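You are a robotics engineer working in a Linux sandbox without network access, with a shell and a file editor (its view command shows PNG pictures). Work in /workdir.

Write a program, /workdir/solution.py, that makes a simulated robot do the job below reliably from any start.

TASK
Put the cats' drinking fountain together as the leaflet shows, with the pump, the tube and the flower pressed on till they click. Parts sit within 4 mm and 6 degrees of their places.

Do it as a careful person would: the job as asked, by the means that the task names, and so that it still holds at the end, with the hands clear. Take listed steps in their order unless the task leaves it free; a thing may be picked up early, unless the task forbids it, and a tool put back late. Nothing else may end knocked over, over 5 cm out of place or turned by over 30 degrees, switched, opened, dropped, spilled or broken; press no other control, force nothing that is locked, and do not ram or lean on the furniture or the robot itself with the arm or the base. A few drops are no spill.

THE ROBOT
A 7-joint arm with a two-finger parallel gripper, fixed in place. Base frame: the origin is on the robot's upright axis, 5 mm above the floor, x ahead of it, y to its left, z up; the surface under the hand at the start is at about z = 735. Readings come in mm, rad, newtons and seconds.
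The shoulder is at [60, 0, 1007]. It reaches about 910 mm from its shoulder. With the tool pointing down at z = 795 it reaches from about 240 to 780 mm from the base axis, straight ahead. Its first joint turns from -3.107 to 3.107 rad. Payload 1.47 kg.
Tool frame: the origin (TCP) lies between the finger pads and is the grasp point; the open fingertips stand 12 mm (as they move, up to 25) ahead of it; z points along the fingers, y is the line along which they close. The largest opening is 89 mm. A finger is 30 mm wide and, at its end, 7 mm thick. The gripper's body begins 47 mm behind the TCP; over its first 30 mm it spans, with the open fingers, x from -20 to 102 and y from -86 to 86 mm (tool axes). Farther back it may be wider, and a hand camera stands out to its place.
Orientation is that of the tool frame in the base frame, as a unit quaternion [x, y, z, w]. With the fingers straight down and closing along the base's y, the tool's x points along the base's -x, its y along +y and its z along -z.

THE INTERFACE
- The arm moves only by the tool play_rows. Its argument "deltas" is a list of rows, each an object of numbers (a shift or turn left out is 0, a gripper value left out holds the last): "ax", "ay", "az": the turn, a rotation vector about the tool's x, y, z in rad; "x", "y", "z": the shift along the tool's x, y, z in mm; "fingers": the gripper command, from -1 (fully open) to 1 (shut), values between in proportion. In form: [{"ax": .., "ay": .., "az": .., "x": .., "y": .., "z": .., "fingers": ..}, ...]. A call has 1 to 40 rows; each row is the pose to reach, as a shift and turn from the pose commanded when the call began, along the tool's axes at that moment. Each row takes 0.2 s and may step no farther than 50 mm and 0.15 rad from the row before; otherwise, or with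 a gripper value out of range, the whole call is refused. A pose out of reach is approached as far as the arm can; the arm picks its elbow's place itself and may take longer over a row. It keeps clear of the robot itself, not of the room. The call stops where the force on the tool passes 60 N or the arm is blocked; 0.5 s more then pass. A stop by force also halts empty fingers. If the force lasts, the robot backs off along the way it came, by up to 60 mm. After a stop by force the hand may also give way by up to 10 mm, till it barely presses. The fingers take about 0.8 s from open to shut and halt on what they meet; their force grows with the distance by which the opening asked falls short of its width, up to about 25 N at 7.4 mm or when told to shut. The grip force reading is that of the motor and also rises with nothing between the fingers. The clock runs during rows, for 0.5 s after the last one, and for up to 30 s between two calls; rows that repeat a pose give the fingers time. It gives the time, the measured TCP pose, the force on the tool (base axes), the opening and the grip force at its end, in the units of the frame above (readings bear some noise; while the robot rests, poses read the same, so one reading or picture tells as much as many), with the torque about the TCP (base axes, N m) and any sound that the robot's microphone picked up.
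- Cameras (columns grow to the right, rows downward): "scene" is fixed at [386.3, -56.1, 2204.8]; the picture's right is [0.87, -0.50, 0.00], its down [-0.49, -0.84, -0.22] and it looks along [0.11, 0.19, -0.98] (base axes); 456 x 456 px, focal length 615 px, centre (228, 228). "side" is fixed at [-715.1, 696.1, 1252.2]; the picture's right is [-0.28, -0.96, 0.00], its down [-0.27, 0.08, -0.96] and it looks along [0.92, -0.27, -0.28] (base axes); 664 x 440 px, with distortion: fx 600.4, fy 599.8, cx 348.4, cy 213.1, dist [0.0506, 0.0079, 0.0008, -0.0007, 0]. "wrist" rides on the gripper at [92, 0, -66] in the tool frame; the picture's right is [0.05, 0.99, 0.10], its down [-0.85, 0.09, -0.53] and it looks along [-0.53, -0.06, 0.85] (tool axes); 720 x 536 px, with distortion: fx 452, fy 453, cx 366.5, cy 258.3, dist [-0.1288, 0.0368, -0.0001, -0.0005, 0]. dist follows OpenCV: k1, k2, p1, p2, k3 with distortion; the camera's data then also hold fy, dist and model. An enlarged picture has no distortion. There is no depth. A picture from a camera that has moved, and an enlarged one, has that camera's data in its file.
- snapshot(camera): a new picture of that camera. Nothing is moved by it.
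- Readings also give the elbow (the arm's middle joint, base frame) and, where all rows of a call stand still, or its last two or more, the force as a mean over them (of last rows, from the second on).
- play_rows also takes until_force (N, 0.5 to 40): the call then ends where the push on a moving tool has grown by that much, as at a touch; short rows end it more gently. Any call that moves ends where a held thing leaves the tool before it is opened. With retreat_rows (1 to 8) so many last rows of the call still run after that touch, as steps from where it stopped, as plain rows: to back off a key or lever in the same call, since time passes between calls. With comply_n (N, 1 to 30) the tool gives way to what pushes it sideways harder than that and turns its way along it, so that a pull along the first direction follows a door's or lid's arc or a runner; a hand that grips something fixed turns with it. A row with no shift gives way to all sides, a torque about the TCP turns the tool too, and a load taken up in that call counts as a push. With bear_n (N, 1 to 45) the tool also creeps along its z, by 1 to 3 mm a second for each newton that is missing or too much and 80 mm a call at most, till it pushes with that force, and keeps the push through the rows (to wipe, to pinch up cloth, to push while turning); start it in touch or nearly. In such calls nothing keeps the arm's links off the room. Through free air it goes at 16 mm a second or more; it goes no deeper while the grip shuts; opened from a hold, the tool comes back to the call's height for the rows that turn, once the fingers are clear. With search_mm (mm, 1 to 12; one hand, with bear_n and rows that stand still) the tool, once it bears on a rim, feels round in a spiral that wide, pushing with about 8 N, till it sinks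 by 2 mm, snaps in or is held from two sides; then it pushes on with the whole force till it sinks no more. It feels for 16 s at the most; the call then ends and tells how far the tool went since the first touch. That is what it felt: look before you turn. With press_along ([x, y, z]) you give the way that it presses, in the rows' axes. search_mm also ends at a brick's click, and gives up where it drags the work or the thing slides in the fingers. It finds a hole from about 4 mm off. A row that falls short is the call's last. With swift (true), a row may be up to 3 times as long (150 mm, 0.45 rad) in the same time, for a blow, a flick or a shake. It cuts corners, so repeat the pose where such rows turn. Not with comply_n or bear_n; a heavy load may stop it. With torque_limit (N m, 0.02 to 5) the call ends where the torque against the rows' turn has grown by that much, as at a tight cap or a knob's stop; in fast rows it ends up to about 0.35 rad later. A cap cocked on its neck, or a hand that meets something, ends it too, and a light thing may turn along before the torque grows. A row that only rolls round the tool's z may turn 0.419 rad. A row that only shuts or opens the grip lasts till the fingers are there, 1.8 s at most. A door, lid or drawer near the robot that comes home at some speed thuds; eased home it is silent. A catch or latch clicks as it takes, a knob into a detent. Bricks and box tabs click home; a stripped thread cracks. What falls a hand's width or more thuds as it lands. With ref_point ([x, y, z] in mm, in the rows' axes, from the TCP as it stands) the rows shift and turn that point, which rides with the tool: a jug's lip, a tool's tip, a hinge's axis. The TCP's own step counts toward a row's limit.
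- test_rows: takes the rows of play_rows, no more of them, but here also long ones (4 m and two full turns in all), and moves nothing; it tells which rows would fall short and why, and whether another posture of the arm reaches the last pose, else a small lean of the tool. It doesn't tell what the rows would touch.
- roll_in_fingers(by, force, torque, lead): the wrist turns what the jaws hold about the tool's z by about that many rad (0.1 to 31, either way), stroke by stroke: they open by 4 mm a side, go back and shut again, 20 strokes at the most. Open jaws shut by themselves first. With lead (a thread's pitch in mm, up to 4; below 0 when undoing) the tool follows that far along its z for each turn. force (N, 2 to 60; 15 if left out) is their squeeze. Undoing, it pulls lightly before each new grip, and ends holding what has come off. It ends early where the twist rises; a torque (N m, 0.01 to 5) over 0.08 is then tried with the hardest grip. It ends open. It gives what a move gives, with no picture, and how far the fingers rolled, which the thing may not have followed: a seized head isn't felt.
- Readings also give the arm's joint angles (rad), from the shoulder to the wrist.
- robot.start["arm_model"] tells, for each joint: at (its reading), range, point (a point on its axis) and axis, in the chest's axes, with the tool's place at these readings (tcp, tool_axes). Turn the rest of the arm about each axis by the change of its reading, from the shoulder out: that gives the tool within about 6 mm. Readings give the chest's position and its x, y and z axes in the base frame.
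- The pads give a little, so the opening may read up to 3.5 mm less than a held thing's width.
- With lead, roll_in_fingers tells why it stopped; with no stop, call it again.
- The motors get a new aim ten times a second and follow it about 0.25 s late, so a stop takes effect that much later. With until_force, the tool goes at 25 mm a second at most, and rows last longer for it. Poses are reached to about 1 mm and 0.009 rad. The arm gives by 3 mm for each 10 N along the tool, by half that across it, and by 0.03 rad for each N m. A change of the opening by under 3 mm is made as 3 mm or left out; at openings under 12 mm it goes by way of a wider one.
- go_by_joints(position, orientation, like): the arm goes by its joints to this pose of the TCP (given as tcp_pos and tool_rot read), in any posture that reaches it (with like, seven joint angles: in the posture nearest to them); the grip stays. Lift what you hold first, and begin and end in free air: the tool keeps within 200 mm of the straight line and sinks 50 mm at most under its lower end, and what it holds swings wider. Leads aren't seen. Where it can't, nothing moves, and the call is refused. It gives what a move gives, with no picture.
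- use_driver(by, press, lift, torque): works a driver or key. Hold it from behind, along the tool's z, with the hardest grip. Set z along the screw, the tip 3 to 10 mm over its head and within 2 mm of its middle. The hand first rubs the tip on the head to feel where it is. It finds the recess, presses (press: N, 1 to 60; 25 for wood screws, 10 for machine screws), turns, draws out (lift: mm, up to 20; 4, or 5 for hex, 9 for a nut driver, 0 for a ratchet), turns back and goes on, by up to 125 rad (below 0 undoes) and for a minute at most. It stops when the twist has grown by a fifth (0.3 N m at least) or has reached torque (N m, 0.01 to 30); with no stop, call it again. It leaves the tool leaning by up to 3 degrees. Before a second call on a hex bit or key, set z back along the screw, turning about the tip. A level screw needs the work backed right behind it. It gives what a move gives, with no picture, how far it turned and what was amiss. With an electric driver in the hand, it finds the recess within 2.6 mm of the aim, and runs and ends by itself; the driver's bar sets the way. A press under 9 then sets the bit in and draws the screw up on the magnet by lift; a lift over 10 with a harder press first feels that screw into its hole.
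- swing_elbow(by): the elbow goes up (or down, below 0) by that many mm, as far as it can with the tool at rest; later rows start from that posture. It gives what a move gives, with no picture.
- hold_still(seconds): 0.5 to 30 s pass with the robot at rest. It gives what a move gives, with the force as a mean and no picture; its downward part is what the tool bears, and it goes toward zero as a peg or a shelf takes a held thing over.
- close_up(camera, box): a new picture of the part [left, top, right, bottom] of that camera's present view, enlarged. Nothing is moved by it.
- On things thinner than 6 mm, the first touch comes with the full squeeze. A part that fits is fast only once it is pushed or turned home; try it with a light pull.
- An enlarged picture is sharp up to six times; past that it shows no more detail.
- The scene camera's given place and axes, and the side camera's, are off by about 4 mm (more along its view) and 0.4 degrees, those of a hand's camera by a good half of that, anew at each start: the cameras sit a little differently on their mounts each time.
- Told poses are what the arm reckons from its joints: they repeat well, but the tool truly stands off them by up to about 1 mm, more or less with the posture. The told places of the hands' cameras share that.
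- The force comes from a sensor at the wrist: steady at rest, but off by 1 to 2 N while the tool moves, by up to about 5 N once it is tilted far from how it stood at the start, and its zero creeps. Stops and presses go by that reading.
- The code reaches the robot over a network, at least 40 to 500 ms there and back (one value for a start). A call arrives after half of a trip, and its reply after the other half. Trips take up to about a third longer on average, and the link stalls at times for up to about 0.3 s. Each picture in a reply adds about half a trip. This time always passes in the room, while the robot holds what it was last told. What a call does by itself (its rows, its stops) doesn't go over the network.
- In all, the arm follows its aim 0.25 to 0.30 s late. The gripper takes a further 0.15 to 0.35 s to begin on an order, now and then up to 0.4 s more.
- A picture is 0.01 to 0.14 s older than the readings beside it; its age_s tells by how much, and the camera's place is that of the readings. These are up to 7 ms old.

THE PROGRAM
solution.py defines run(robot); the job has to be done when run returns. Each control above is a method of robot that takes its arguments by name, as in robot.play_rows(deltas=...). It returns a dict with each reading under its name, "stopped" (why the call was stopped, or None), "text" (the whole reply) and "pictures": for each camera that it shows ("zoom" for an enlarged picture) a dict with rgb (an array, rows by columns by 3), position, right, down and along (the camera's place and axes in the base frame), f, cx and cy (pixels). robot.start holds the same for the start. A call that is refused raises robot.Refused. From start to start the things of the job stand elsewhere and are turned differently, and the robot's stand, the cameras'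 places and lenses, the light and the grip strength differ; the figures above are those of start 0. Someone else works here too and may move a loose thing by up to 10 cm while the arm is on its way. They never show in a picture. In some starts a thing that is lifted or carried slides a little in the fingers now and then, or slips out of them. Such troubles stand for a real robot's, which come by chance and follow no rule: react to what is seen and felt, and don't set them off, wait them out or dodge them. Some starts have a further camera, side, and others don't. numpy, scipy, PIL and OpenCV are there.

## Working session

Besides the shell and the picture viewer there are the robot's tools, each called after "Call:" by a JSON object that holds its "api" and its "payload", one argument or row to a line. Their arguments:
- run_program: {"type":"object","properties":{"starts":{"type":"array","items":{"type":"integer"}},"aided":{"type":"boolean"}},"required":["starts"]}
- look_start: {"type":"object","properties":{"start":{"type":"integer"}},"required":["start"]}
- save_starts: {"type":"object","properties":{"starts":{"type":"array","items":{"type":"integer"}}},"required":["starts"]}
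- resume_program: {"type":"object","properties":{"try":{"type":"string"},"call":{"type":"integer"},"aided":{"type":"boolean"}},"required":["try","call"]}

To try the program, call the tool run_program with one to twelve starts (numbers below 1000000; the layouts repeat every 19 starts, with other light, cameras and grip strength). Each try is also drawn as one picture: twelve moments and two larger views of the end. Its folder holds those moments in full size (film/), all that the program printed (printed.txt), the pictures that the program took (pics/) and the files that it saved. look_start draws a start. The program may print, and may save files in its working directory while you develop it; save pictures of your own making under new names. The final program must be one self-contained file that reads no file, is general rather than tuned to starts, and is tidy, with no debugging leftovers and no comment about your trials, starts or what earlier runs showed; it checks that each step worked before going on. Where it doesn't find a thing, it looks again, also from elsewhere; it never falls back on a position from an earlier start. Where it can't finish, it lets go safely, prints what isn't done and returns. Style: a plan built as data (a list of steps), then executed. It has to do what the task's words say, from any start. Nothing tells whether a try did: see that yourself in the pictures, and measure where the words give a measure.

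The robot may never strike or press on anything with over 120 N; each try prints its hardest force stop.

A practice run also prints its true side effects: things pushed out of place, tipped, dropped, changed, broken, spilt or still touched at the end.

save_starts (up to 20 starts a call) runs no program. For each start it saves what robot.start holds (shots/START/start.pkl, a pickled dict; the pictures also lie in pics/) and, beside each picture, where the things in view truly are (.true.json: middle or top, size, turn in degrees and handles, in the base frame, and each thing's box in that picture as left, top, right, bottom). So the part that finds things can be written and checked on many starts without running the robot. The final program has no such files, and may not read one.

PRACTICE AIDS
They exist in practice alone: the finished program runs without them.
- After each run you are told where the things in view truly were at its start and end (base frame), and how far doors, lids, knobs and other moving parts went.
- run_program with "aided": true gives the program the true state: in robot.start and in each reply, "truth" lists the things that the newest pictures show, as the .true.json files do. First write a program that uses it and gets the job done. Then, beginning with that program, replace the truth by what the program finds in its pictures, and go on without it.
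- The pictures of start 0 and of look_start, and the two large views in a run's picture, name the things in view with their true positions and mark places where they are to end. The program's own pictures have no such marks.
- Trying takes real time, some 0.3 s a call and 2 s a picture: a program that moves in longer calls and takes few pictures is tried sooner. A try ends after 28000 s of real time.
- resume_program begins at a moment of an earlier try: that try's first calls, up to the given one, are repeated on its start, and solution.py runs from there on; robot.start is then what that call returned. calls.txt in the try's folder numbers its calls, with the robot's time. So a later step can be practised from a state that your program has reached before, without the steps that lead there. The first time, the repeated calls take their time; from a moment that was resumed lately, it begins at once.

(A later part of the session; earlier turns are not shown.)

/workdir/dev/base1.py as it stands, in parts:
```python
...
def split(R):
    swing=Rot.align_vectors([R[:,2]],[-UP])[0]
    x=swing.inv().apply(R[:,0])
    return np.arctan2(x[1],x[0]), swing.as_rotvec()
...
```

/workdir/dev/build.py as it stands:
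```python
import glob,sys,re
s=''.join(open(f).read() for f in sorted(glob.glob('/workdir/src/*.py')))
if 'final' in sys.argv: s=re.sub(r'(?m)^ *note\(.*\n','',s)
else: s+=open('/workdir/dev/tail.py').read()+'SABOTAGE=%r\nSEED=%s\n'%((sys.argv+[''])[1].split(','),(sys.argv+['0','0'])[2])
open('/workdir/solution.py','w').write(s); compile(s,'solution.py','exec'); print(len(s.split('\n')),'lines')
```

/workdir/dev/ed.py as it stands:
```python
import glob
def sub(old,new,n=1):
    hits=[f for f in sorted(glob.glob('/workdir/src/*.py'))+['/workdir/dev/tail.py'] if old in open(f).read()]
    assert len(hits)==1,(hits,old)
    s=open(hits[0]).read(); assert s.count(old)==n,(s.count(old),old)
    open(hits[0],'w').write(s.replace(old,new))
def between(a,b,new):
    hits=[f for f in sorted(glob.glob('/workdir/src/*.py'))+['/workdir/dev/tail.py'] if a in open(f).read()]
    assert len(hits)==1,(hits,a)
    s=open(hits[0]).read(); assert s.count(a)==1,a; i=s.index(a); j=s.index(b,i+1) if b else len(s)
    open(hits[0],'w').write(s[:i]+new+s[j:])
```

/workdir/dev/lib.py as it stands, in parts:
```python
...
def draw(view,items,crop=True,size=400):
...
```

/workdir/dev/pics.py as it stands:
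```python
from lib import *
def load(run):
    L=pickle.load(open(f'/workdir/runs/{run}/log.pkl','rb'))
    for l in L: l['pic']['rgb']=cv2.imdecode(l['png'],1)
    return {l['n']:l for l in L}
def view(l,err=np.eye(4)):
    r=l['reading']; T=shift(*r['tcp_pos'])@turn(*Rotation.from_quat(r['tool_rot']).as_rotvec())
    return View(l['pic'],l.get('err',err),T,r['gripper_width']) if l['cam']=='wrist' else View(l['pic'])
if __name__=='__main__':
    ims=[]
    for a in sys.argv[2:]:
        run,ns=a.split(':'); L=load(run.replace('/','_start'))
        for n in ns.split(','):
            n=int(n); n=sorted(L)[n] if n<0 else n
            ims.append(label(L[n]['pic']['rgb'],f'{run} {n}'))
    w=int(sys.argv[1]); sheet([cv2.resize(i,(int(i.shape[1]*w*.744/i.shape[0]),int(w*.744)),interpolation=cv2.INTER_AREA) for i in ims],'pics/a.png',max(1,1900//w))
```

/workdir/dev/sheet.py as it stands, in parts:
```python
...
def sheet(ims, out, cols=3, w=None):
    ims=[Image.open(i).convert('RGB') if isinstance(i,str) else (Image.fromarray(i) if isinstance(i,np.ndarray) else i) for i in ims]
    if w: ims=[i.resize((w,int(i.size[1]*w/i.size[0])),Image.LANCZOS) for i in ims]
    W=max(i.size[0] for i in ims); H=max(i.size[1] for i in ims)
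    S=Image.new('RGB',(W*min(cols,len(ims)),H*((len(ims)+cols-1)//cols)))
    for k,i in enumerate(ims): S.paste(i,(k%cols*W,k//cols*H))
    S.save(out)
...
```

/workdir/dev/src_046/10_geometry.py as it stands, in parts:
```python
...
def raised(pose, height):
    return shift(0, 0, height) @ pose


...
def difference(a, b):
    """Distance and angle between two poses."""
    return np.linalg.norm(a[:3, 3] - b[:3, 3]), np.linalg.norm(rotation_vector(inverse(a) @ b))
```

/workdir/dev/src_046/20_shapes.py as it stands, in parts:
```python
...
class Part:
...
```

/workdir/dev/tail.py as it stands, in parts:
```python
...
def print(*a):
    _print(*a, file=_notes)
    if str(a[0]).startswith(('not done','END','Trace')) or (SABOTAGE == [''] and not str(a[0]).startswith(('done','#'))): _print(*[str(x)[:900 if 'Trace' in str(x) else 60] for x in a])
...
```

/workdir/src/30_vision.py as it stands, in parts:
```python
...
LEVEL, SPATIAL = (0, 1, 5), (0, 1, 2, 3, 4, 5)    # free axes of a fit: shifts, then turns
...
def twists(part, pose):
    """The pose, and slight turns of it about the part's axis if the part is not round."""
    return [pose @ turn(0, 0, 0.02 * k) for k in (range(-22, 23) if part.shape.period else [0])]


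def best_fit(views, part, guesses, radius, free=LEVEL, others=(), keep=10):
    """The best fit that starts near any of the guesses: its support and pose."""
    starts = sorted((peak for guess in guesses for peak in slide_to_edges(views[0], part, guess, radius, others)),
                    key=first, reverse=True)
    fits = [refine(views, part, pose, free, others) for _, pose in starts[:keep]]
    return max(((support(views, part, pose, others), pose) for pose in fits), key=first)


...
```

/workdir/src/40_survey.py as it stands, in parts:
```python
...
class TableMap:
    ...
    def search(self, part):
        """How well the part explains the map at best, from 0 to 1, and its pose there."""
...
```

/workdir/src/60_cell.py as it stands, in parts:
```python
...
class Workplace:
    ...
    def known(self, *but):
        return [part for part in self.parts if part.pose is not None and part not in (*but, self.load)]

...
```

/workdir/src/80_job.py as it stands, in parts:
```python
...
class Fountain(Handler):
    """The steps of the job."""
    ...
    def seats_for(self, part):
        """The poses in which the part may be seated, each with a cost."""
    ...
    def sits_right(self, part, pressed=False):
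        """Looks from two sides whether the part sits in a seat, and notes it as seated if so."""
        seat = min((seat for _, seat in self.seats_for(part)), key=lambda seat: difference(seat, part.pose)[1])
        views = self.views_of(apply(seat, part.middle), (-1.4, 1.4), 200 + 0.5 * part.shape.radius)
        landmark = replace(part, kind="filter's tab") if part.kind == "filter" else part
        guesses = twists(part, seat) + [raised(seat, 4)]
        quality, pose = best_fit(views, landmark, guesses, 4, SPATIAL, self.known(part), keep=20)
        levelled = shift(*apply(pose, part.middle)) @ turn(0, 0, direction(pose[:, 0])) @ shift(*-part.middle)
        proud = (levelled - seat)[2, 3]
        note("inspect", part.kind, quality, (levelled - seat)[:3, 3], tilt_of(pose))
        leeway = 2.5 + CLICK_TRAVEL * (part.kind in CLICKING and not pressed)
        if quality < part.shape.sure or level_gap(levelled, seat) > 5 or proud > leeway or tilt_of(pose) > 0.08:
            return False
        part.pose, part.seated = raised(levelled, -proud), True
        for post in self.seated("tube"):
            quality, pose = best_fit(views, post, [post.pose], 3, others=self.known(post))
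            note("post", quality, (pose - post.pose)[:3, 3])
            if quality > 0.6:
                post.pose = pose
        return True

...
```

```bash
cd /workdir; python3 dev/build.py; cat dev/n.sh; ls runs/053_start60
```

```text
1820 lines
grep -v " 24 " runs/$1/notes.txt | cut -c1-120 | sed 's/ t[0-9.]* pic wrist//' | tr -s ' ' | tr '\n' '|' | cut -c1-${2:-1500}
calls.txt
film
film.png
log.pkl
notes.txt
pics
printed.txt
solution.py
```

Call:
{"api": "run_program", "payload": {
  "starts": [70,71,72,73,74,75,76,77,78,79,80,81]
}}

```text
start 70: the program ran to its end; ended at 628 s after 346 calls; force stops 0; side effects: none; picture: runs/054_start70/film.png
truly, at the start (base frame, mm): fountain bowl middle [577.0, 232.0, 773.0], turned -20.0 degrees; sponge sleeve middle [441.0, 165.0, 746.0], turned -68.0 degrees; filter basket middle [439.0, 621.0, 748.0], turned 1.0 degrees; charcoal filter middle [310.0, 365.0, 747.0], turned -49.0 degrees; charcoal filter middle [755.0, -64.0, 747.0], turned -57.0 degrees; drinking dish middle [870.0, 44.0, 750.0], turned 39.0 degrees; fountain pump middle [618.0, 38.0, 756.0], turned -52.0 degrees; riser tube middle [753.0, 203.0, 745.0], turned 69.0 degrees; flower spout middle [497.0, 462.0, 747.0], turned 104.0 degrees
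truly, at the end (base frame, mm): fountain bowl middle [577.0, 232.0, 773.0], turned -19.0 degrees; sponge sleeve middle [576.0, 232.0, 760.0], turned 26.0 degrees; filter basket middle [577.0, 232.0, 794.0], turned 61.0 degrees; charcoal filter middle [615.0, 212.0, 797.0], turned -118.0 degrees; charcoal filter middle [540.0, 253.0, 797.0], turned 61.0 degrees; drinking dish middle [577.0, 231.0, 822.0], turned 5.0 degrees; fountain pump middle [577.0, 232.0, 764.0], turned -51.0 degrees; riser tube middle [577.0, 232.0, 815.0], turned 95.0 degrees; flower spout middle [577.0, 232.0, 859.0], turned 104.0 degrees
END seated 9 heard snap snap snap peak 24 N cpu 61

start 71: the program ran to its end; ended at 745 s after 381 calls; force stops 0; side effects: none; picture: runs/054_start71/film.png
truly, at the start (base frame, mm): fountain bowl middle [462.0, 491.0, 785.0], turned 43.0 degrees; sponge sleeve middle [354.0, 339.0, 758.0], turned -116.0 degrees; filter basket middle [672.0, 285.0, 760.0], turned -64.0 degrees; charcoal filter middle [80.0, 666.0, 759.0], turned 138.0 degrees; charcoal filter middle [545.0, 179.0, 759.0], turned -23.0 degrees; drinking dish middle [352.0, 690.0, 762.0], turned 106.0 degrees; fountain pump middle [198.0, 469.0, 768.0], turned -126.0 degrees; riser tube middle [246.0, 388.0, 756.0], turned 104.0 degrees; flower spout middle [300.0, 435.0, 759.0], turned 64.0 degrees
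truly, at the end (base frame, mm): fountain bowl middle [462.0, 491.0, 785.0], turned 43.0 degrees; sponge sleeve middle [462.0, 490.0, 772.0], turned -106.0 degrees; filter basket middle [462.0, 491.0, 806.0], turned -94.0 degrees; charcoal filter middle [419.0, 495.0, 809.0], turned 87.0 degrees; charcoal filter middle [506.0, 489.0, 809.0], turned -94.0 degrees; drinking dish middle [463.0, 490.0, 835.0], turned 102.0 degrees; fountain pump middle [462.0, 491.0, 776.0], turned -129.0 degrees; riser tube middle [462.0, 491.0, 827.0], turned -42.0 degrees; flower spout middle [462.0, 491.0, 872.0], turned -4.0 degrees
trouble: the basket does not sit right
trouble: the part slipped out of the fingers
trouble: the part slipped out of the fingers
END seated 9 heard snap snap snap peak 28 N cpu 78

start 72: the program ran to its end; ended at 810 s after 417 calls; force stops 0; side effects: none; picture: runs/054_start72/film.png
truly, at the start (base frame, mm): fountain bowl middle [362.0, 567.0, 788.0], turned -41.0 degrees; sponge sleeve middle [144.0, 503.0, 761.0], turned -54.0 degrees; filter basket middle [610.0, 283.0, 763.0], turned -69.0 degrees; charcoal filter middle [4.0, 735.0, 762.0], turned -121.0 degrees; charcoal filter middle [496.0, 148.0, 762.0], turned 160.0 degrees; drinking dish middle [235.0, 816.0, 765.0], turned -37.0 degrees; fountain pump middle [320.0, 362.0, 771.0], turned 30.0 degrees; riser tube middle [282.0, 671.0, 759.0], turned -150.0 degrees; flower spout middle [114.0, 604.0, 762.0], turned -67.0 degrees
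truly, at the end (base frame, mm): fountain bowl middle [363.0, 571.0, 788.0], turned -41.0 degrees; sponge sleeve middle [362.0, 571.0, 775.0], turned -50.0 degrees; filter basket middle [364.0, 572.0, 810.0], turned -82.0 degrees; charcoal filter middle [321.0, 566.0, 813.0], turned 98.0 degrees; charcoal filter middle [408.0, 578.0, 813.0], turned -81.0 degrees; drinking dish middle [364.0, 571.0, 839.0], turned -14.0 degrees; fountain pump middle [363.0, 571.0, 779.0], turned 38.0 degrees; riser tube middle [363.0, 571.0, 831.0], turned -8.0 degrees; flower spout middle [363.0, 571.0, 877.0], turned -68.0 degrees
trouble: the part slipped out of the fingers
trouble: the basket no longer lies where it did
END seated 9 heard snap snap snap peak 37 N cpu 84

start 73: the program ran to its end; ended at 652 s after 331 calls; force stops 0; side effects: none; picture: runs/054_start73/film.png
truly, at the start (base frame, mm): fountain bowl middle [413.0, 504.0, 772.0], turned -57.0 degrees; sponge sleeve middle [358.0, 288.0, 746.0], turned 38.0 degrees; filter basket middle [631.0, 325.0, 748.0], turned 58.0 degrees; charcoal filter middle [90.0, 627.0, 747.0], turned -15.0 degrees; charcoal filter middle [531.0, 174.0, 747.0], turned -92.0 degrees; drinking dish middle [159.0, 809.0, 750.0], turned 42.0 degrees; fountain pump middle [294.0, 606.0, 755.0], turned -38.0 degrees; riser tube middle [325.0, 645.0, 775.0], turned 25.0 degrees; flower spout middle [260.0, 386.0, 747.0], turned -35.0 degrees
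truly, at the end (base frame, mm): fountain bowl middle [422.0, 415.0, 772.0], turned -57.0 degrees; sponge sleeve middle [422.0, 415.0, 759.0], turned 129.0 degrees; filter basket middle [423.0, 415.0, 792.0], turned 84.0 degrees; charcoal filter middle [382.0, 419.0, 795.0], turned 84.0 degrees; charcoal filter middle [465.0, 411.0, 795.0], turned -96.0 degrees; drinking dish middle [423.0, 415.0, 819.0], turned 51.0 degrees; fountain pump middle [422.0, 415.0, 763.0], turned -44.0 degrees; riser tube middle [422.0, 415.0, 812.0], turned 20.0 degrees; flower spout middle [422.0, 415.0, 854.0], turned -80.0 degrees
trouble: the views of the bowl do not agree
END seated 9 heard snap snap snap peak 35 N cpu 57

start 74: the program ran to its end; ended at 817 s after 381 calls; force stops 0; side effects: none; picture: runs/054_start74/film.png
truly, at the start (base frame, mm): fountain bowl middle [407.0, 457.0, 779.0], turned -74.0 degrees; sponge sleeve middle [474.0, 245.0, 753.0], turned 30.0 degrees; filter basket middle [714.0, 298.0, 755.0], turned 135.0 degrees; charcoal filter middle [104.0, 588.0, 754.0], turned 95.0 degrees; charcoal filter middle [537.0, 101.0, 754.0], turned -64.0 degrees; drinking dish middle [216.0, 740.0, 757.0], turned 11.0 degrees; fountain pump middle [293.0, 589.0, 763.0], turned -70.0 degrees; riser tube middle [341.0, 655.0, 752.0], turned 0.0 degrees; flower spout middle [249.0, 328.0, 755.0], turned -83.0 degrees
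truly, at the end (base frame, mm): fountain bowl middle [407.0, 457.0, 779.0], turned -74.0 degrees; sponge sleeve middle [408.0, 457.0, 766.0], turned 30.0 degrees; filter basket middle [408.0, 457.0, 798.0], turned -91.0 degrees; charcoal filter middle [368.0, 459.0, 801.0], turned 89.0 degrees; charcoal filter middle [447.0, 456.0, 801.0], turned -91.0 degrees; drinking dish middle [407.0, 458.0, 825.0], turned 6.0 degrees; fountain pump middle [407.0, 457.0, 770.0], turned -71.0 degrees; riser tube middle [407.0, 457.0, 818.0], turned -125.0 degrees; flower spout middle [407.0, 457.0, 859.0], turned -92.0 degrees
trouble: the tube no longer lies where it did
trouble: the part slipped out of the fingers
END seated 9 heard snap snap snap peak 37 N cpu 88

start 75: the program ran to its end; ended at 777 s after 394 calls; force stops 0; side effects: none; picture: runs/054_start75/film.png
truly, at the start (base frame, mm): fountain bowl middle [693.0, 38.0, 778.0], turned -178.0 degrees; sponge sleeve middle [470.0, 11.0, 753.0], turned 15.0 degrees; filter basket middle [878.0, -153.0, 755.0], turned -31.0 degrees; charcoal filter middle [344.0, 289.0, 754.0], turned -14.0 degrees; charcoal filter middle [695.0, -232.0, 754.0], turned -37.0 degrees; drinking dish middle [528.0, 349.0, 757.0], turned 13.0 degrees; fountain pump middle [501.0, 157.0, 763.0], turned 49.0 degrees; riser tube middle [365.0, 98.0, 752.0], turned 157.0 degrees; flower spout middle [565.0, -109.0, 755.0], turned -95.0 degrees
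truly, at the end (base frame, mm): fountain bowl middle [692.0, 38.0, 778.0], turned -179.0 degrees; sponge sleeve middle [692.0, 38.0, 766.0], turned 5.0 degrees; filter basket middle [692.0, 38.0, 798.0], turned 38.0 degrees; charcoal filter middle [717.0, 7.0, 801.0], turned -142.0 degrees; charcoal filter middle [668.0, 69.0, 801.0], turned 39.0 degrees; drinking dish middle [692.0, 38.0, 824.0], turned 13.0 degrees; fountain pump middle [692.0, 38.0, 770.0], turned 43.0 degrees; riser tube middle [692.0, 38.0, 817.0], turned -87.0 degrees; flower spout middle [692.0, 38.0, 858.0], turned -95.0 degrees
trouble: the dish no longer lies where it did
END seated 9 heard snap snap snap peak 25 N cpu 64

start 76: the program ran to its end; ended at 644 s after 349 calls; force stops 0; side effects: none; picture: runs/054_start76/film.png
truly, at the start (base frame, mm): fountain bowl middle [624.0, 315.0, 774.0], turned -70.0 degrees; sponge sleeve middle [376.0, 278.0, 747.0], turned -102.0 degrees; filter basket middle [859.0, 157.0, 749.0], turned 51.0 degrees; charcoal filter middle [278.0, 358.0, 748.0], turned 140.0 degrees; charcoal filter middle [715.0, 26.0, 748.0], turned 122.0 degrees; drinking dish middle [333.0, 564.0, 751.0], turned 24.0 degrees; fountain pump middle [503.0, 499.0, 757.0], turned -42.0 degrees; riser tube middle [554.0, 93.0, 746.0], turned -113.0 degrees; flower spout middle [392.0, 422.0, 748.0], turned 73.0 degrees
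truly, at the end (base frame, mm): fountain bowl middle [627.0, 318.0, 774.0], turned -70.0 degrees; sponge sleeve middle [627.0, 318.0, 761.0], turned -117.0 degrees; filter basket middle [626.0, 318.0, 795.0], turned -7.0 degrees; charcoal filter middle [621.0, 277.0, 798.0], turned 173.0 degrees; charcoal filter middle [633.0, 361.0, 798.0], turned -8.0 degrees; drinking dish middle [626.0, 317.0, 824.0], turned 16.0 degrees; fountain pump middle [627.0, 318.0, 765.0], turned -37.0 degrees; riser tube middle [627.0, 318.0, 816.0], turned 128.0 degrees; flower spout middle [627.0, 318.0, 861.0], turned 65.0 degrees
trouble: the flower no longer lies where it did
END seated 9 heard snap snap snap peak 37 N cpu 54

start 77: the program ran to its end; ended at 703 s after 380 calls; force stops 0; side effects: none; picture: runs/054_start77/film.png
truly, at the start (base frame, mm): fountain bowl middle [546.0, 295.0, 788.0], turned -58.0 degrees; sponge sleeve middle [461.0, 134.0, 759.0], turned 166.0 degrees; filter basket middle [796.0, 78.0, 761.0], turned -45.0 degrees; charcoal filter middle [285.0, 343.0, 760.0], turned 136.0 degrees; charcoal filter middle [659.0, -50.0, 760.0], turned -43.0 degrees; drinking dish middle [366.0, 626.0, 763.0], turned 28.0 degrees; fountain pump middle [564.0, 111.0, 770.0], turned -76.0 degrees; riser tube middle [360.0, 252.0, 758.0], turned 40.0 degrees; flower spout middle [291.0, 496.0, 761.0], turned 46.0 degrees
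truly, at the end (base frame, mm): fountain bowl middle [546.0, 295.0, 788.0], turned -58.0 degrees; sponge sleeve middle [546.0, 295.0, 774.0], turned -125.0 degrees; filter basket middle [547.0, 295.0, 810.0], turned 66.0 degrees; charcoal filter middle [506.0, 313.0, 813.0], turned 66.0 degrees; charcoal filter middle [589.0, 278.0, 813.0], turned -113.0 degrees; drinking dish middle [545.0, 296.0, 840.0], turned 18.0 degrees; fountain pump middle [546.0, 295.0, 778.0], turned -85.0 degrees; riser tube middle [546.0, 295.0, 832.0], turned 121.0 degrees; flower spout middle [546.0, 295.0, 879.0], turned 36.0 degrees
trouble: the part slipped out of the fingers
END seated 9 heard snap snap snap peak 41 N cpu 76

start 78: the program ran to its end; ended at 671 s after 355 calls; force stops 0; side effects: none; picture: runs/054_start78/film.png
truly, at the start (base frame, mm): fountain bowl middle [222.0, 624.0, 781.0], turned -5.0 degrees; sponge sleeve middle [426.0, 436.0, 754.0], turned -91.0 degrees; filter basket middle [541.0, 591.0, 756.0], turned 3.0 degrees; charcoal filter middle [-84.0, 463.0, 755.0], turned -30.0 degrees; charcoal filter middle [588.0, 415.0, 755.0], turned -145.0 degrees; drinking dish middle [-119.0, 709.0, 758.0], turned -8.0 degrees; fountain pump middle [87.0, 408.0, 764.0], turned 116.0 degrees; riser tube middle [273.0, 397.0, 753.0], turned 25.0 degrees; flower spout middle [43.0, 598.0, 756.0], turned -22.0 degrees
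truly, at the end (base frame, mm): fountain bowl middle [222.0, 629.0, 781.0], turned -5.0 degrees; sponge sleeve middle [222.0, 629.0, 768.0], turned -83.0 degrees; filter basket middle [222.0, 630.0, 801.0], turned 112.0 degrees; charcoal filter middle [261.0, 645.0, 804.0], turned -68.0 degrees; charcoal filter middle [184.0, 613.0, 804.0], turned 112.0 degrees; drinking dish middle [222.0, 629.0, 828.0], turned -14.0 degrees; fountain pump middle [222.0, 629.0, 772.0], turned 108.0 degrees; riser tube middle [222.0, 629.0, 821.0], turned 175.0 degrees; flower spout middle [222.0, 629.0, 864.0], turned -24.0 degrees
END seated 9 heard snap snap snap peak 37 N cpu 51

start 79: the program ran to its end; ended at 677 s after 350 calls; force stops 0; side effects: none; picture: runs/054_start79/film.png
truly, at the start (base frame, mm): fountain bowl middle [602.0, 188.0, 768.0], turned -37.0 degrees; sponge sleeve middle [530.0, 50.0, 743.0], turned 16.0 degrees; filter basket middle [443.0, 523.0, 745.0], turned -19.0 degrees; charcoal filter middle [283.0, 394.0, 744.0], turned -51.0 degrees; charcoal filter middle [704.0, -127.0, 744.0], turned -52.0 degrees; drinking dish middle [816.0, 11.0, 747.0], turned 28.0 degrees; fountain pump middle [628.0, -20.0, 753.0], turned 179.0 degrees; riser tube middle [487.0, 310.0, 742.0], turned -62.0 degrees; flower spout middle [625.0, 415.0, 745.0], turned 168.0 degrees
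truly, at the end (base frame, mm): fountain bowl middle [602.0, 188.0, 768.0], turned -37.0 degrees; sponge sleeve middle [602.0, 189.0, 756.0], turned 69.0 degrees; filter basket middle [603.0, 188.0, 788.0], turned 54.0 degrees; charcoal filter middle [635.0, 165.0, 791.0], turned -125.0 degrees; charcoal filter middle [570.0, 211.0, 791.0], turned 54.0 degrees; drinking dish middle [602.0, 189.0, 814.0], turned 22.0 degrees; fountain pump middle [602.0, 188.0, 760.0], turned -172.0 degrees; riser tube middle [602.0, 188.0, 807.0], turned -77.0 degrees; flower spout middle [602.0, 188.0, 849.0], turned 158.0 degrees
END seated 9 heard snap snap snap peak 34 N cpu 61

start 80: the program ran to its end; ended at 733 s after 329 calls; force stops 0; side effects: none; picture: runs/054_start80/film.png
truly, at the start (base frame, mm): fountain bowl middle [418.0, 530.0, 774.0], turned -32.0 degrees; sponge sleeve middle [209.0, 459.0, 746.0], turned -99.0 degrees; filter basket middle [676.0, 534.0, 748.0], turned -74.0 degrees; charcoal filter middle [56.0, 405.0, 747.0], turned 174.0 degrees; charcoal filter middle [649.0, 342.0, 747.0], turned -6.0 degrees; drinking dish middle [56.0, 607.0, 750.0], turned 86.0 degrees; fountain pump middle [373.0, 350.0, 756.0], turned -103.0 degrees; riser tube middle [239.0, 610.0, 745.0], turned 165.0 degrees; flower spout middle [528.0, 352.0, 748.0], turned 136.0 degrees
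truly, at the end (base frame, mm): fountain bowl middle [419.0, 530.0, 774.0], turned -32.0 degrees; sponge sleeve middle [419.0, 530.0, 760.0], turned -88.0 degrees; filter basket middle [420.0, 530.0, 795.0], turned -164.0 degrees; charcoal filter middle [432.0, 489.0, 799.0], turned -164.0 degrees; charcoal filter middle [409.0, 572.0, 799.0], turned 15.0 degrees; drinking dish middle [419.0, 531.0, 824.0], turned 83.0 degrees; fountain pump middle [419.0, 530.0, 765.0], turned -102.0 degrees; flower spout middle [419.0, 530.0, 862.0], turned 136.0 degrees
trouble: the part slipped out of the fingers
END seated 9 heard snap snap snap peak 37 N cpu 56

start 81: the program ran to its end; ended at 882 s after 420 calls; force stops 0; side effects: none; picture: runs/054_start81/film.png
truly, at the start (base frame, mm): fountain bowl middle [621.0, 348.0, 770.0], turned -45.0 degrees; sponge sleeve middle [466.0, 292.0, 744.0], turned 177.0 degrees; filter basket middle [460.0, 611.0, 746.0], turned 57.0 degrees; charcoal filter middle [251.0, 539.0, 745.0], turned 103.0 degrees; charcoal filter middle [677.0, 100.0, 745.0], turned -24.0 degrees; drinking dish middle [875.0, 233.0, 748.0], turned 39.0 degrees; fountain pump middle [392.0, 390.0, 753.0], turned 170.0 degrees; riser tube middle [430.0, 466.0, 742.0], turned -54.0 degrees; flower spout middle [548.0, 146.0, 745.0], turned -27.0 degrees
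truly, at the end (base frame, mm): fountain bowl middle [623.0, 351.0, 770.0], turned -44.0 degrees; sponge sleeve middle [623.0, 351.0, 757.0], turned 116.0 degrees; filter basket middle [623.0, 352.0, 790.0], turned 67.0 degrees; charcoal filter middle [585.0, 367.0, 793.0], turned 68.0 degrees; charcoal filter middle [663.0, 336.0, 793.0], turned -112.0 degrees; drinking dish middle [622.0, 351.0, 818.0], turned -14.0 degrees; fountain pump middle [623.0, 351.0, 761.0], turned 163.0 degrees; riser tube middle [623.0, 351.0, 811.0], turned 141.0 degrees; flower spout middle [623.0, 351.0, 854.0], turned -22.0 degrees
trouble: the part slipped out of the fingers
trouble: the sponge cannot be placed as it is held
END seated 9 heard snap snap snap peak 34 N cpu 69
```

```bash
cd /workdir; grep -n -B22 -A14 "basket does not sit" runs/054_start71/notes.txt | cut -c1-130 | grep -v "pic wrist"; echo; grep -n -B16 -A16 "cannot be placed" runs/054_start81/notes.txt | cut -c1-130| grep -v "pic wrist"; grep "inspect\|post\|HEARD" runs/054_start80/notes.txt
```

```text
105-      press [-0.8 -0.9  8. ] 895.2 888.7
108-    inspect tube 0.8 [-0.1  0.1  1.1] 0.0
109-    post 0.72 [-0.06  0.03  0.  ]
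110-done: press the tube till it clicks
112-    locate basket 0.9 [672.5 284.4 745.3] 0.0
113-    grip basket 1.13 [ 0.   0.  41.9] lean 0.0 0.0
115-    confirm basket 0.91 [ 0.16 -0.09  0.  ]
117-    confirm basket 0.85 [-0.34 -0.    0.  ]
118-    gripped basket 30.4 30.37 24.0 303.6 [672.9 284.2 787.6]
120-    in hand 0.92 0.69 [ 0.51 -0.43  0.14] [-0. -0.  0.]
122-    in hand 0.87 0.85 [-0.32  0.06  0.07] [ 0. -0.  0.]
123-    lowered basket [0. 0. 0.] [0.83 0.3  0.35] [ 0.1 -0.2  0.6] 2
126-    inspect basket 0.58 [2.3 1.6 3.5] 0.01
127:trouble: the basket does not sit right
129-    fountain bowl 0.75 [-0.08 -0.43  0.  ]
132-    inspect basket 0.53 [1.7 0.2 0.5] 0.01
134-    locate basket 0.44 [459.8 483.  745.3] 0.0
138-    hunt basket 0.65 [462.9 490.2 807.2] 0.55 at [463.1 490.4 745.3]
141-    inspect basket 0.57 [1.6 0.6 1. ] 0.02

93-    hunt sponge 0.91 [622.3 334.9 770.4] 140.33 at [622.8 349.3 731.8]
96-    inspect sponge 0.46 [ 3.4 -1.4  2.5] 0.03
97-    grip sponge 3.52 [-3.9  1.  41.5] lean 0.0 0.69
99-    confirm sponge 0.87 [0.17 0.23 0.  ]
101-    confirm sponge 0.92 [-0.37 -0.22  0.  ]
102-    gripped sponge 56.8 56.48 27.9 296.8 [622.3 318.9 795.8]
104-    in hand 0.81 0.41 [ 0.2 -0.5 -2.9] [ 0.01 -0.05  0.05]
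106-    in hand 0.96 0.28 [-1.2  0.3 -0.4] [ 0.   -0.12 -0.01]
107-    guide pump 0.87 [0.8 2.6 0. ] [ 0.  0. -0.]
108:trouble: the sponge cannot be placed as it is held
110-    fountain bowl 0.97 [1.4 3.3 0. ]
112-    in hand 1.0 0.42 [-0.43 -0.61 -0.62] [-0.01  0.01  0.  ]
114-    locate sponge 0.98 [423.  330.9 731.8] 0.0
115-    grip sponge 0.68 [-0.   0.  27.2] lean 0.0 0.0
117-    confirm sponge 0.97 [-0.11  0.05  0.  ]
119-    confirm sponge 0.95 [-0.09 -0.2   0.  ]
120-    gripped sponge 45.5 56.48 1.7 352.1 [422.1 330.3 759. ]
122-    in hand 0.92 0.56 [ 1.6  0.2 -0.5] [-0.01 -0.   -0.  ]
124-    in hand 0.92 0.83 [ 0.45 -0.22 -0.12] [-0.    0.01  0.  ]
    #66 t163.8 HEARD snap
    inspect pump 0.9 [ 0.33 -0.21 -0.02] 0.0
    inspect pump 0.88 [ 0.43 -0.28  0.1 ] 0.0
    inspect sponge 0.96 [ 0.16  0.37 -0.2 ] 0.01
    inspect tube 0.91 [ 0.  -0.2  1.4] 0.0
    post 0.77 [ 0.32 -0.23  0.  ]
    #145 t331.7 HEARD snap
    inspect tube 0.9 [-0.39  0.09  0.44] 0.0
    post 0.89 [ 0.02 -0.01  0.  ]
    inspect basket 0.85 [ 0.53 -0.69 -0.06] 0.0
    post 0.82 [ 0.17 -0.21  0.  ]
    inspect filter 0.98 [ 0.1  1.7 -0.3] 0.05
    post 0.76 [0.21 0.01 0.  ]
    inspect filter 0.98 [ 1.   0.6 -0.3] 0.05
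    post 0.73 [-0.55  0.44  0.  ]
    inspect dish 0.92 [ 0.3  1.  -0.4] 0.0
    post 0.84 [ 0.23 -0.17  0.  ]
    inspect flower 0.89 [-0.1 -0.3  1.9] 0.01
    post 0.0 [0. 0. 0.]
    #319 t707.1 HEARD snap
    inspect flower 0.88 [0.4 0.3 1. ] 0.01
    post 0.0 [0. 0. 0.]
```

View /workdir/runs/054_start80/film.png

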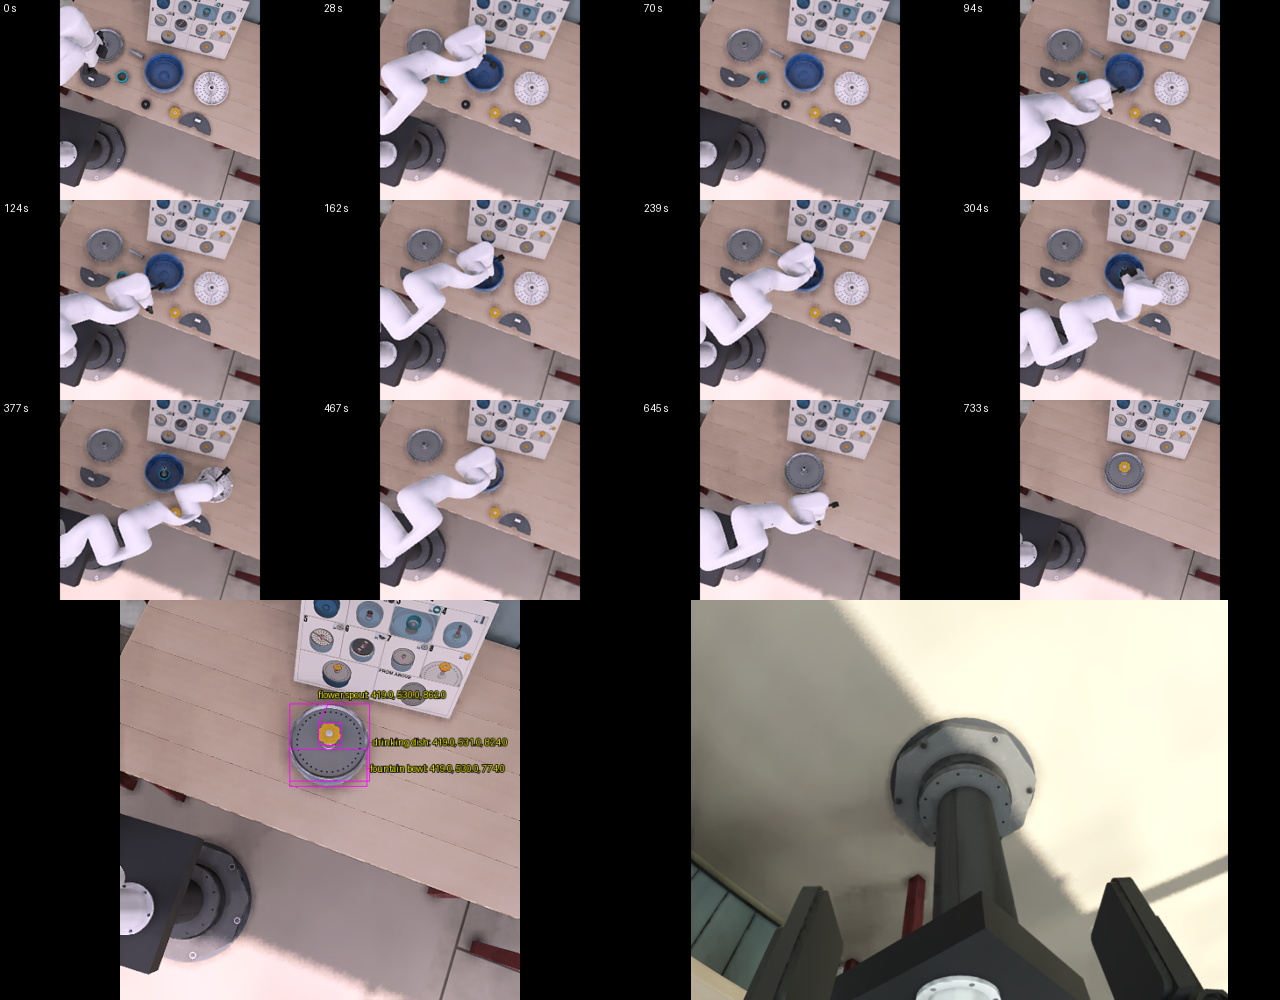

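```bash
cd /workdir; sed -n 141,175p runs/054_start71/notes.txt | cut -c1-130; cat > dev/t25.py <<'E'
from pics import *
L=load('054_start71'); ns=[n for n in sorted(L)]
import re
txt=open('runs/054_start71/notes.txt').read().split('\n')
i=[k for k,l in enumerate(txt) if 'inspect basket' in l][0]; pair=[int(re.search(r'#(\d+)',l).group(1)) for l in txt[i-2:i]]
parts=[Part(**p) for p in L[pair[0]]['parts']]; b=parts[2]; others=[p for p in parts if p is not b and p.pose is not None]
V=[view(L[n]) for n in pair]
q,pose=best_fit(V,b,twists(b,b.pose),4,SPATIAL,others,keep=20); print(q)
sheet([draw(v,[(b,pose,others)],size=800) for v in V],'pics/a.png',2)
E
python3 dev/t25.py; grep -h "inspect basket" runs/04[0-6]_*/notes.txt runs/054_*/notes.txt | awk '{print $3}' | sort -n | head -30 | tr '\n' ' '
```

```text
    inspect basket 0.57 [1.6 0.6 1. ] 0.02
    grip basket 2.48 [ 0.   0.  41.9] lean 0.01 0.0
    #191 t399.1 pic wrist
    confirm basket 0.74 [-0.04  0.25  0.  ]
    #195 t404.8 pic wrist
    confirm basket 0.63 [0.21 0.08 0.  ]
    gripped basket 30.4 30.37 23.6 411.3 [462.8 490.2 835.6]
#201 t414.9 STOP stopped in row 5: the held thing left the tool; the commanded pose is now the measured one [462.9, 490.4, 927.9] 
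trouble: the part slipped out of the fingers
    #207 t421.0 pic wrist
    fountain bowl 0.72 [-0.09 -0.11  0.  ]
    #210 t425.3 pic wrist
    #212 t430.3 pic wrist
    inspect basket 0.68 [-0.41  0.71  0.4 ] 0.01
    post 0.66 [0.43 0.61 0.  ]
done: lower the basket over the tube
    #215 t439.2 pic wrist
    locate filter 0.89 [109.4 698.4 745.3] 0.0
    grip filter 1.02 [ 0.  47.7 42. ] lean 0.0 0.0
    #217 t442.5 pic wrist
    confirm filter 0.91 [-0.34  0.07  0.  ]
    #220 t448.8 pic wrist
    confirm filter 0.93 [-0.1  -0.12  0.  ]
    gripped filter 28.4 28.35 23.7 454.9 [ 76.7 662.9 787.1]
    #227 t457.6 pic wrist
    in hand 0.8 0.74 [-0.04 -0.55 -0.41] [-0.01  0.01 -0.  ]
#229 t460.5 STOP stopped in row 4: the held thing left the tool; the commanded pose is now the measured one [151.5, 636.8, 835.5] 
trouble: the part slipped out of the fingers
    #234 t467.8 pic wrist
    fountain bowl 0.79 [ 0.2  -0.15  0.  ]
    #236 t472.2 pic wrist
    locate filter 0.48 [141.2 695.8 754.2] 2.77
    #238 t477.0 pic wrist
    #240 t482.0 pic wrist
    #243 t486.6 pic wrist
0.671716034412384
0.46 0.53 0.57 0.58 0.68 0.72 0.73 0.74 0.75 0.78 0.78 0.79 0.79 0.81 0.81 0.81 0.82 0.83 0.83 0.84 0.85 0.85 0.85 0.86 0.88 0.88 
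```

View /workdir/pics/a.png

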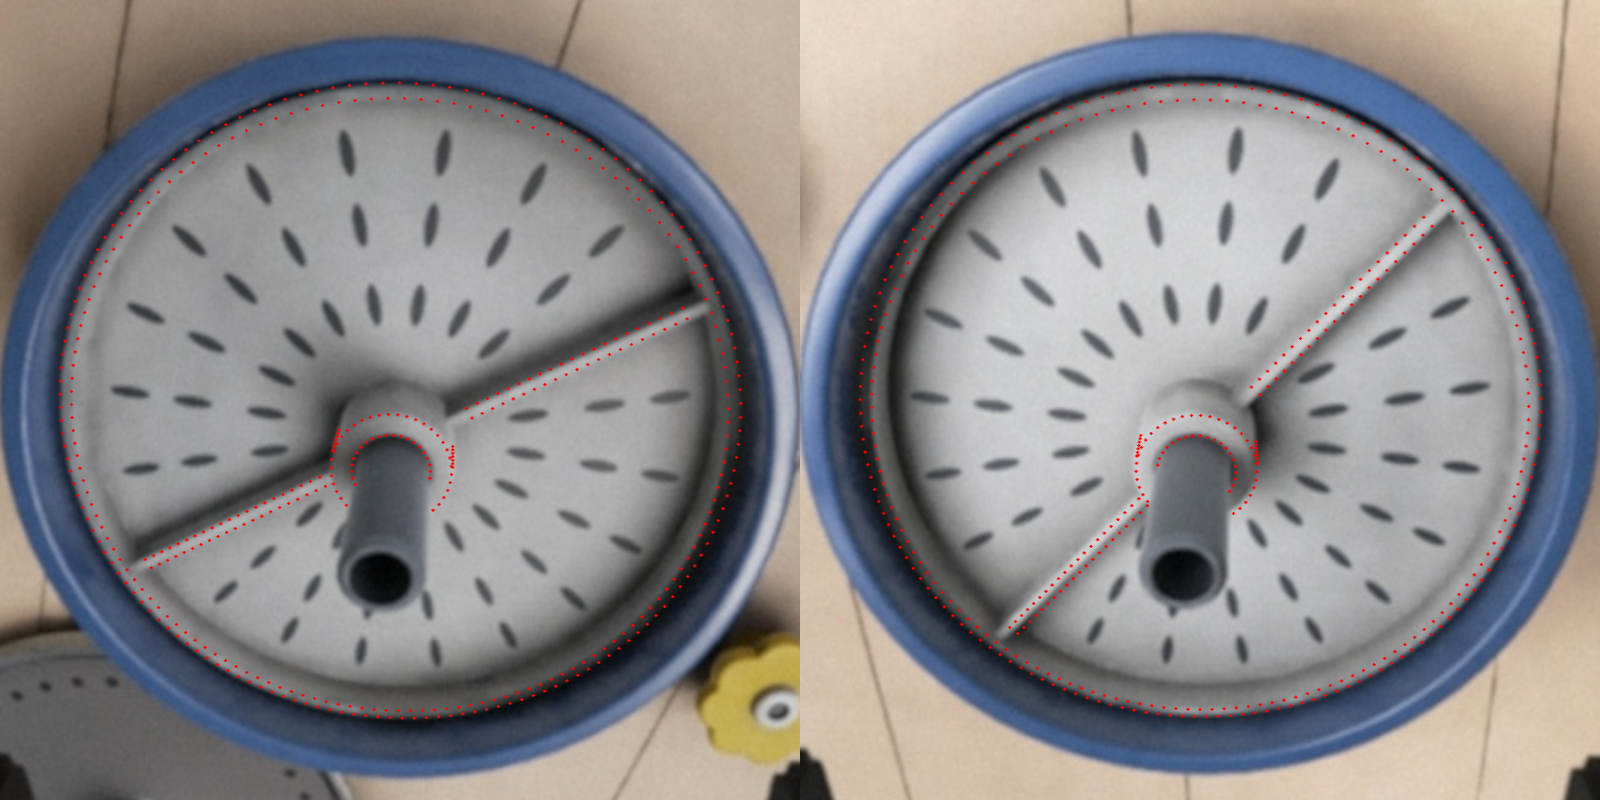

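```bash
cd /workdir; cat > dev/t26.py <<'E'
from pics import *
import re,multiprocessing as mp
def one(run):
    L=load(run); txt=open(f'runs/{run}/notes.txt').read().split('\n'); out=[]
    for i in [k for k,l in enumerate(txt) if 'inspect' in l]:
        k=txt[i].split()[1]
        if k=='filter': continue
        pair=[int(re.search(r'#(\d+)',l).group(1)) for l in txt[i-2:i]]
        parts=[Part(**p) for p in L[pair[0]]['parts']]; b=[p for p in parts if p.kind==k][0]; others=[p for p in parts if p is not b and p.pose is not None]
        f=Fountain.__new__(Fountain); f.parts=parts; f.bowl=parts[0]; f.table=L[pair[0]]['table']
        seat=min((s for _,s in f.seats_for(b)),key=lambda s:difference(s,b.pose)[1]); V=[view(L[n]) for n in pair]; G=twists(b,seat)+[raised(seat,4)]
        r=[best_fit(V,b,G,rad,SPATIAL,others,keep=kp) for rad,kp in ((4,20),(0,10))]
        if r[1][0]>r[0][0]+0.03 or max(r[0][0],r[1][0])<0.72: out.append('%s %s '%(run,k)+' | '.join('%.2f %s'%(q,(p-seat)[:3,3].round(1)) for q,p in r))
    return out
if __name__=='__main__':
    with mp.Pool(2) as P: print('\n'.join(sum(P.map(one,[d[5:] for d in sorted(glob.glob('runs/054_*')+glob.glob('runs/046_*'))]),[])))
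E
OMP_NUM_THREADS=1 python3 dev/t26.py; grep -l "inspect basket 0.46" runs/04*/notes.txt
```

```text
046_start66 basket 0.71 [1.  0.7 0.9] | 0.75 [0.7 0.5 0.8]
054_start71 basket 0.58 [2.1 1.4 3.5] | 0.75 [ 0.6 -0.1  0.3]
054_start71 basket 0.53 [1.5 0.2 0.5] | 0.75 [0.6 0.2 0.2]
054_start71 basket 0.57 [2.6 2.4 3.3] | 0.75 [0.7 0.2 0.6]
054_start71 basket 0.51 [ 2.3 -2.2  0.7] | 0.69 [-0.3  0.7  0.5]
054_start77 basket 0.46 [ 3.4 -0.8 -3.6] | 0.43 [-0.   0.  -3.1]
054_start81 sponge 0.47 [-4.5 -3.4  0.4] | 0.44 [ 0.6 -0.5 -1.5]
054_start81 sponge 0.47 [ 3.2 -1.5  2.7] | 0.44 [ 0.5 -0.3 -1.1]
```

```bash
cd /workdir/dev && python3 - <<'E'
from ed import *
sub('''        quality, pose = best_fit(views, landmark, guesses, 4, SPATIAL, self.known(part), keep=20)
''','''        quality, pose = max((best_fit(views, landmark, guesses, radius, SPATIAL, self.known(part), keep=20)
                             for radius in (0, 4)), key=first)
''')
E
cd ..; grep -n -B6 -A24 "inspect basket 0.46" runs/054_start77/notes.txt | grep -v "pic wrist" | cut -c1-110; python3 dev/build.py
```

```text
144-#192 t357.6 STOP stopped in row 14: the held thing left the tool; the commanded pose is now the measured o
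145-trouble: the part slipped out of the fingers
147-    fountain bowl 0.81 [0.3 0.4 0. ]
150:    inspect basket 0.46 [ 4.1 -1.  -3.7] 0.04
152-    locate basket 0.38 [601.1 229.5 745.2] 0.0
156-    hunt basket 0.8 [678.6 147.2 759.9] 0.95 at [590.9 247.6 745.2]
157-    grip basket 1.04 [ 0.   0.  42.9] lean 0.02 0.0
159-    confirm basket 0.88 [-0.22 -0.8   0.  ]
161-    confirm basket 0.74 [-0.63 -0.09  0.  ]
162-    gripped basket 30.7 31.7 25.8 418.6 [678.4 146.5 788.1]
164-    in hand 0.88 0.63 [0.01 0.33 0.43] [-0.01  0.01 -0.  ]
166-    in hand 0.94 0.9 [0.01 0.03 0.15] [-0. -0. -0.]
167-    lowered basket [0. 0. 0.] [ 0.4   0.04 -0.06] [-0.2 -0.4  1.6] 2
170-    inspect basket 0.82 [0.95 0.22 0.39] 0.0
171-    post 0.57 [ 0.3  -0.41  0.  ]
172-done: lower the basket over the tube
174-    locate filter 0.95 [315.9 375.5 745.2] 0.0
1821 lines
```

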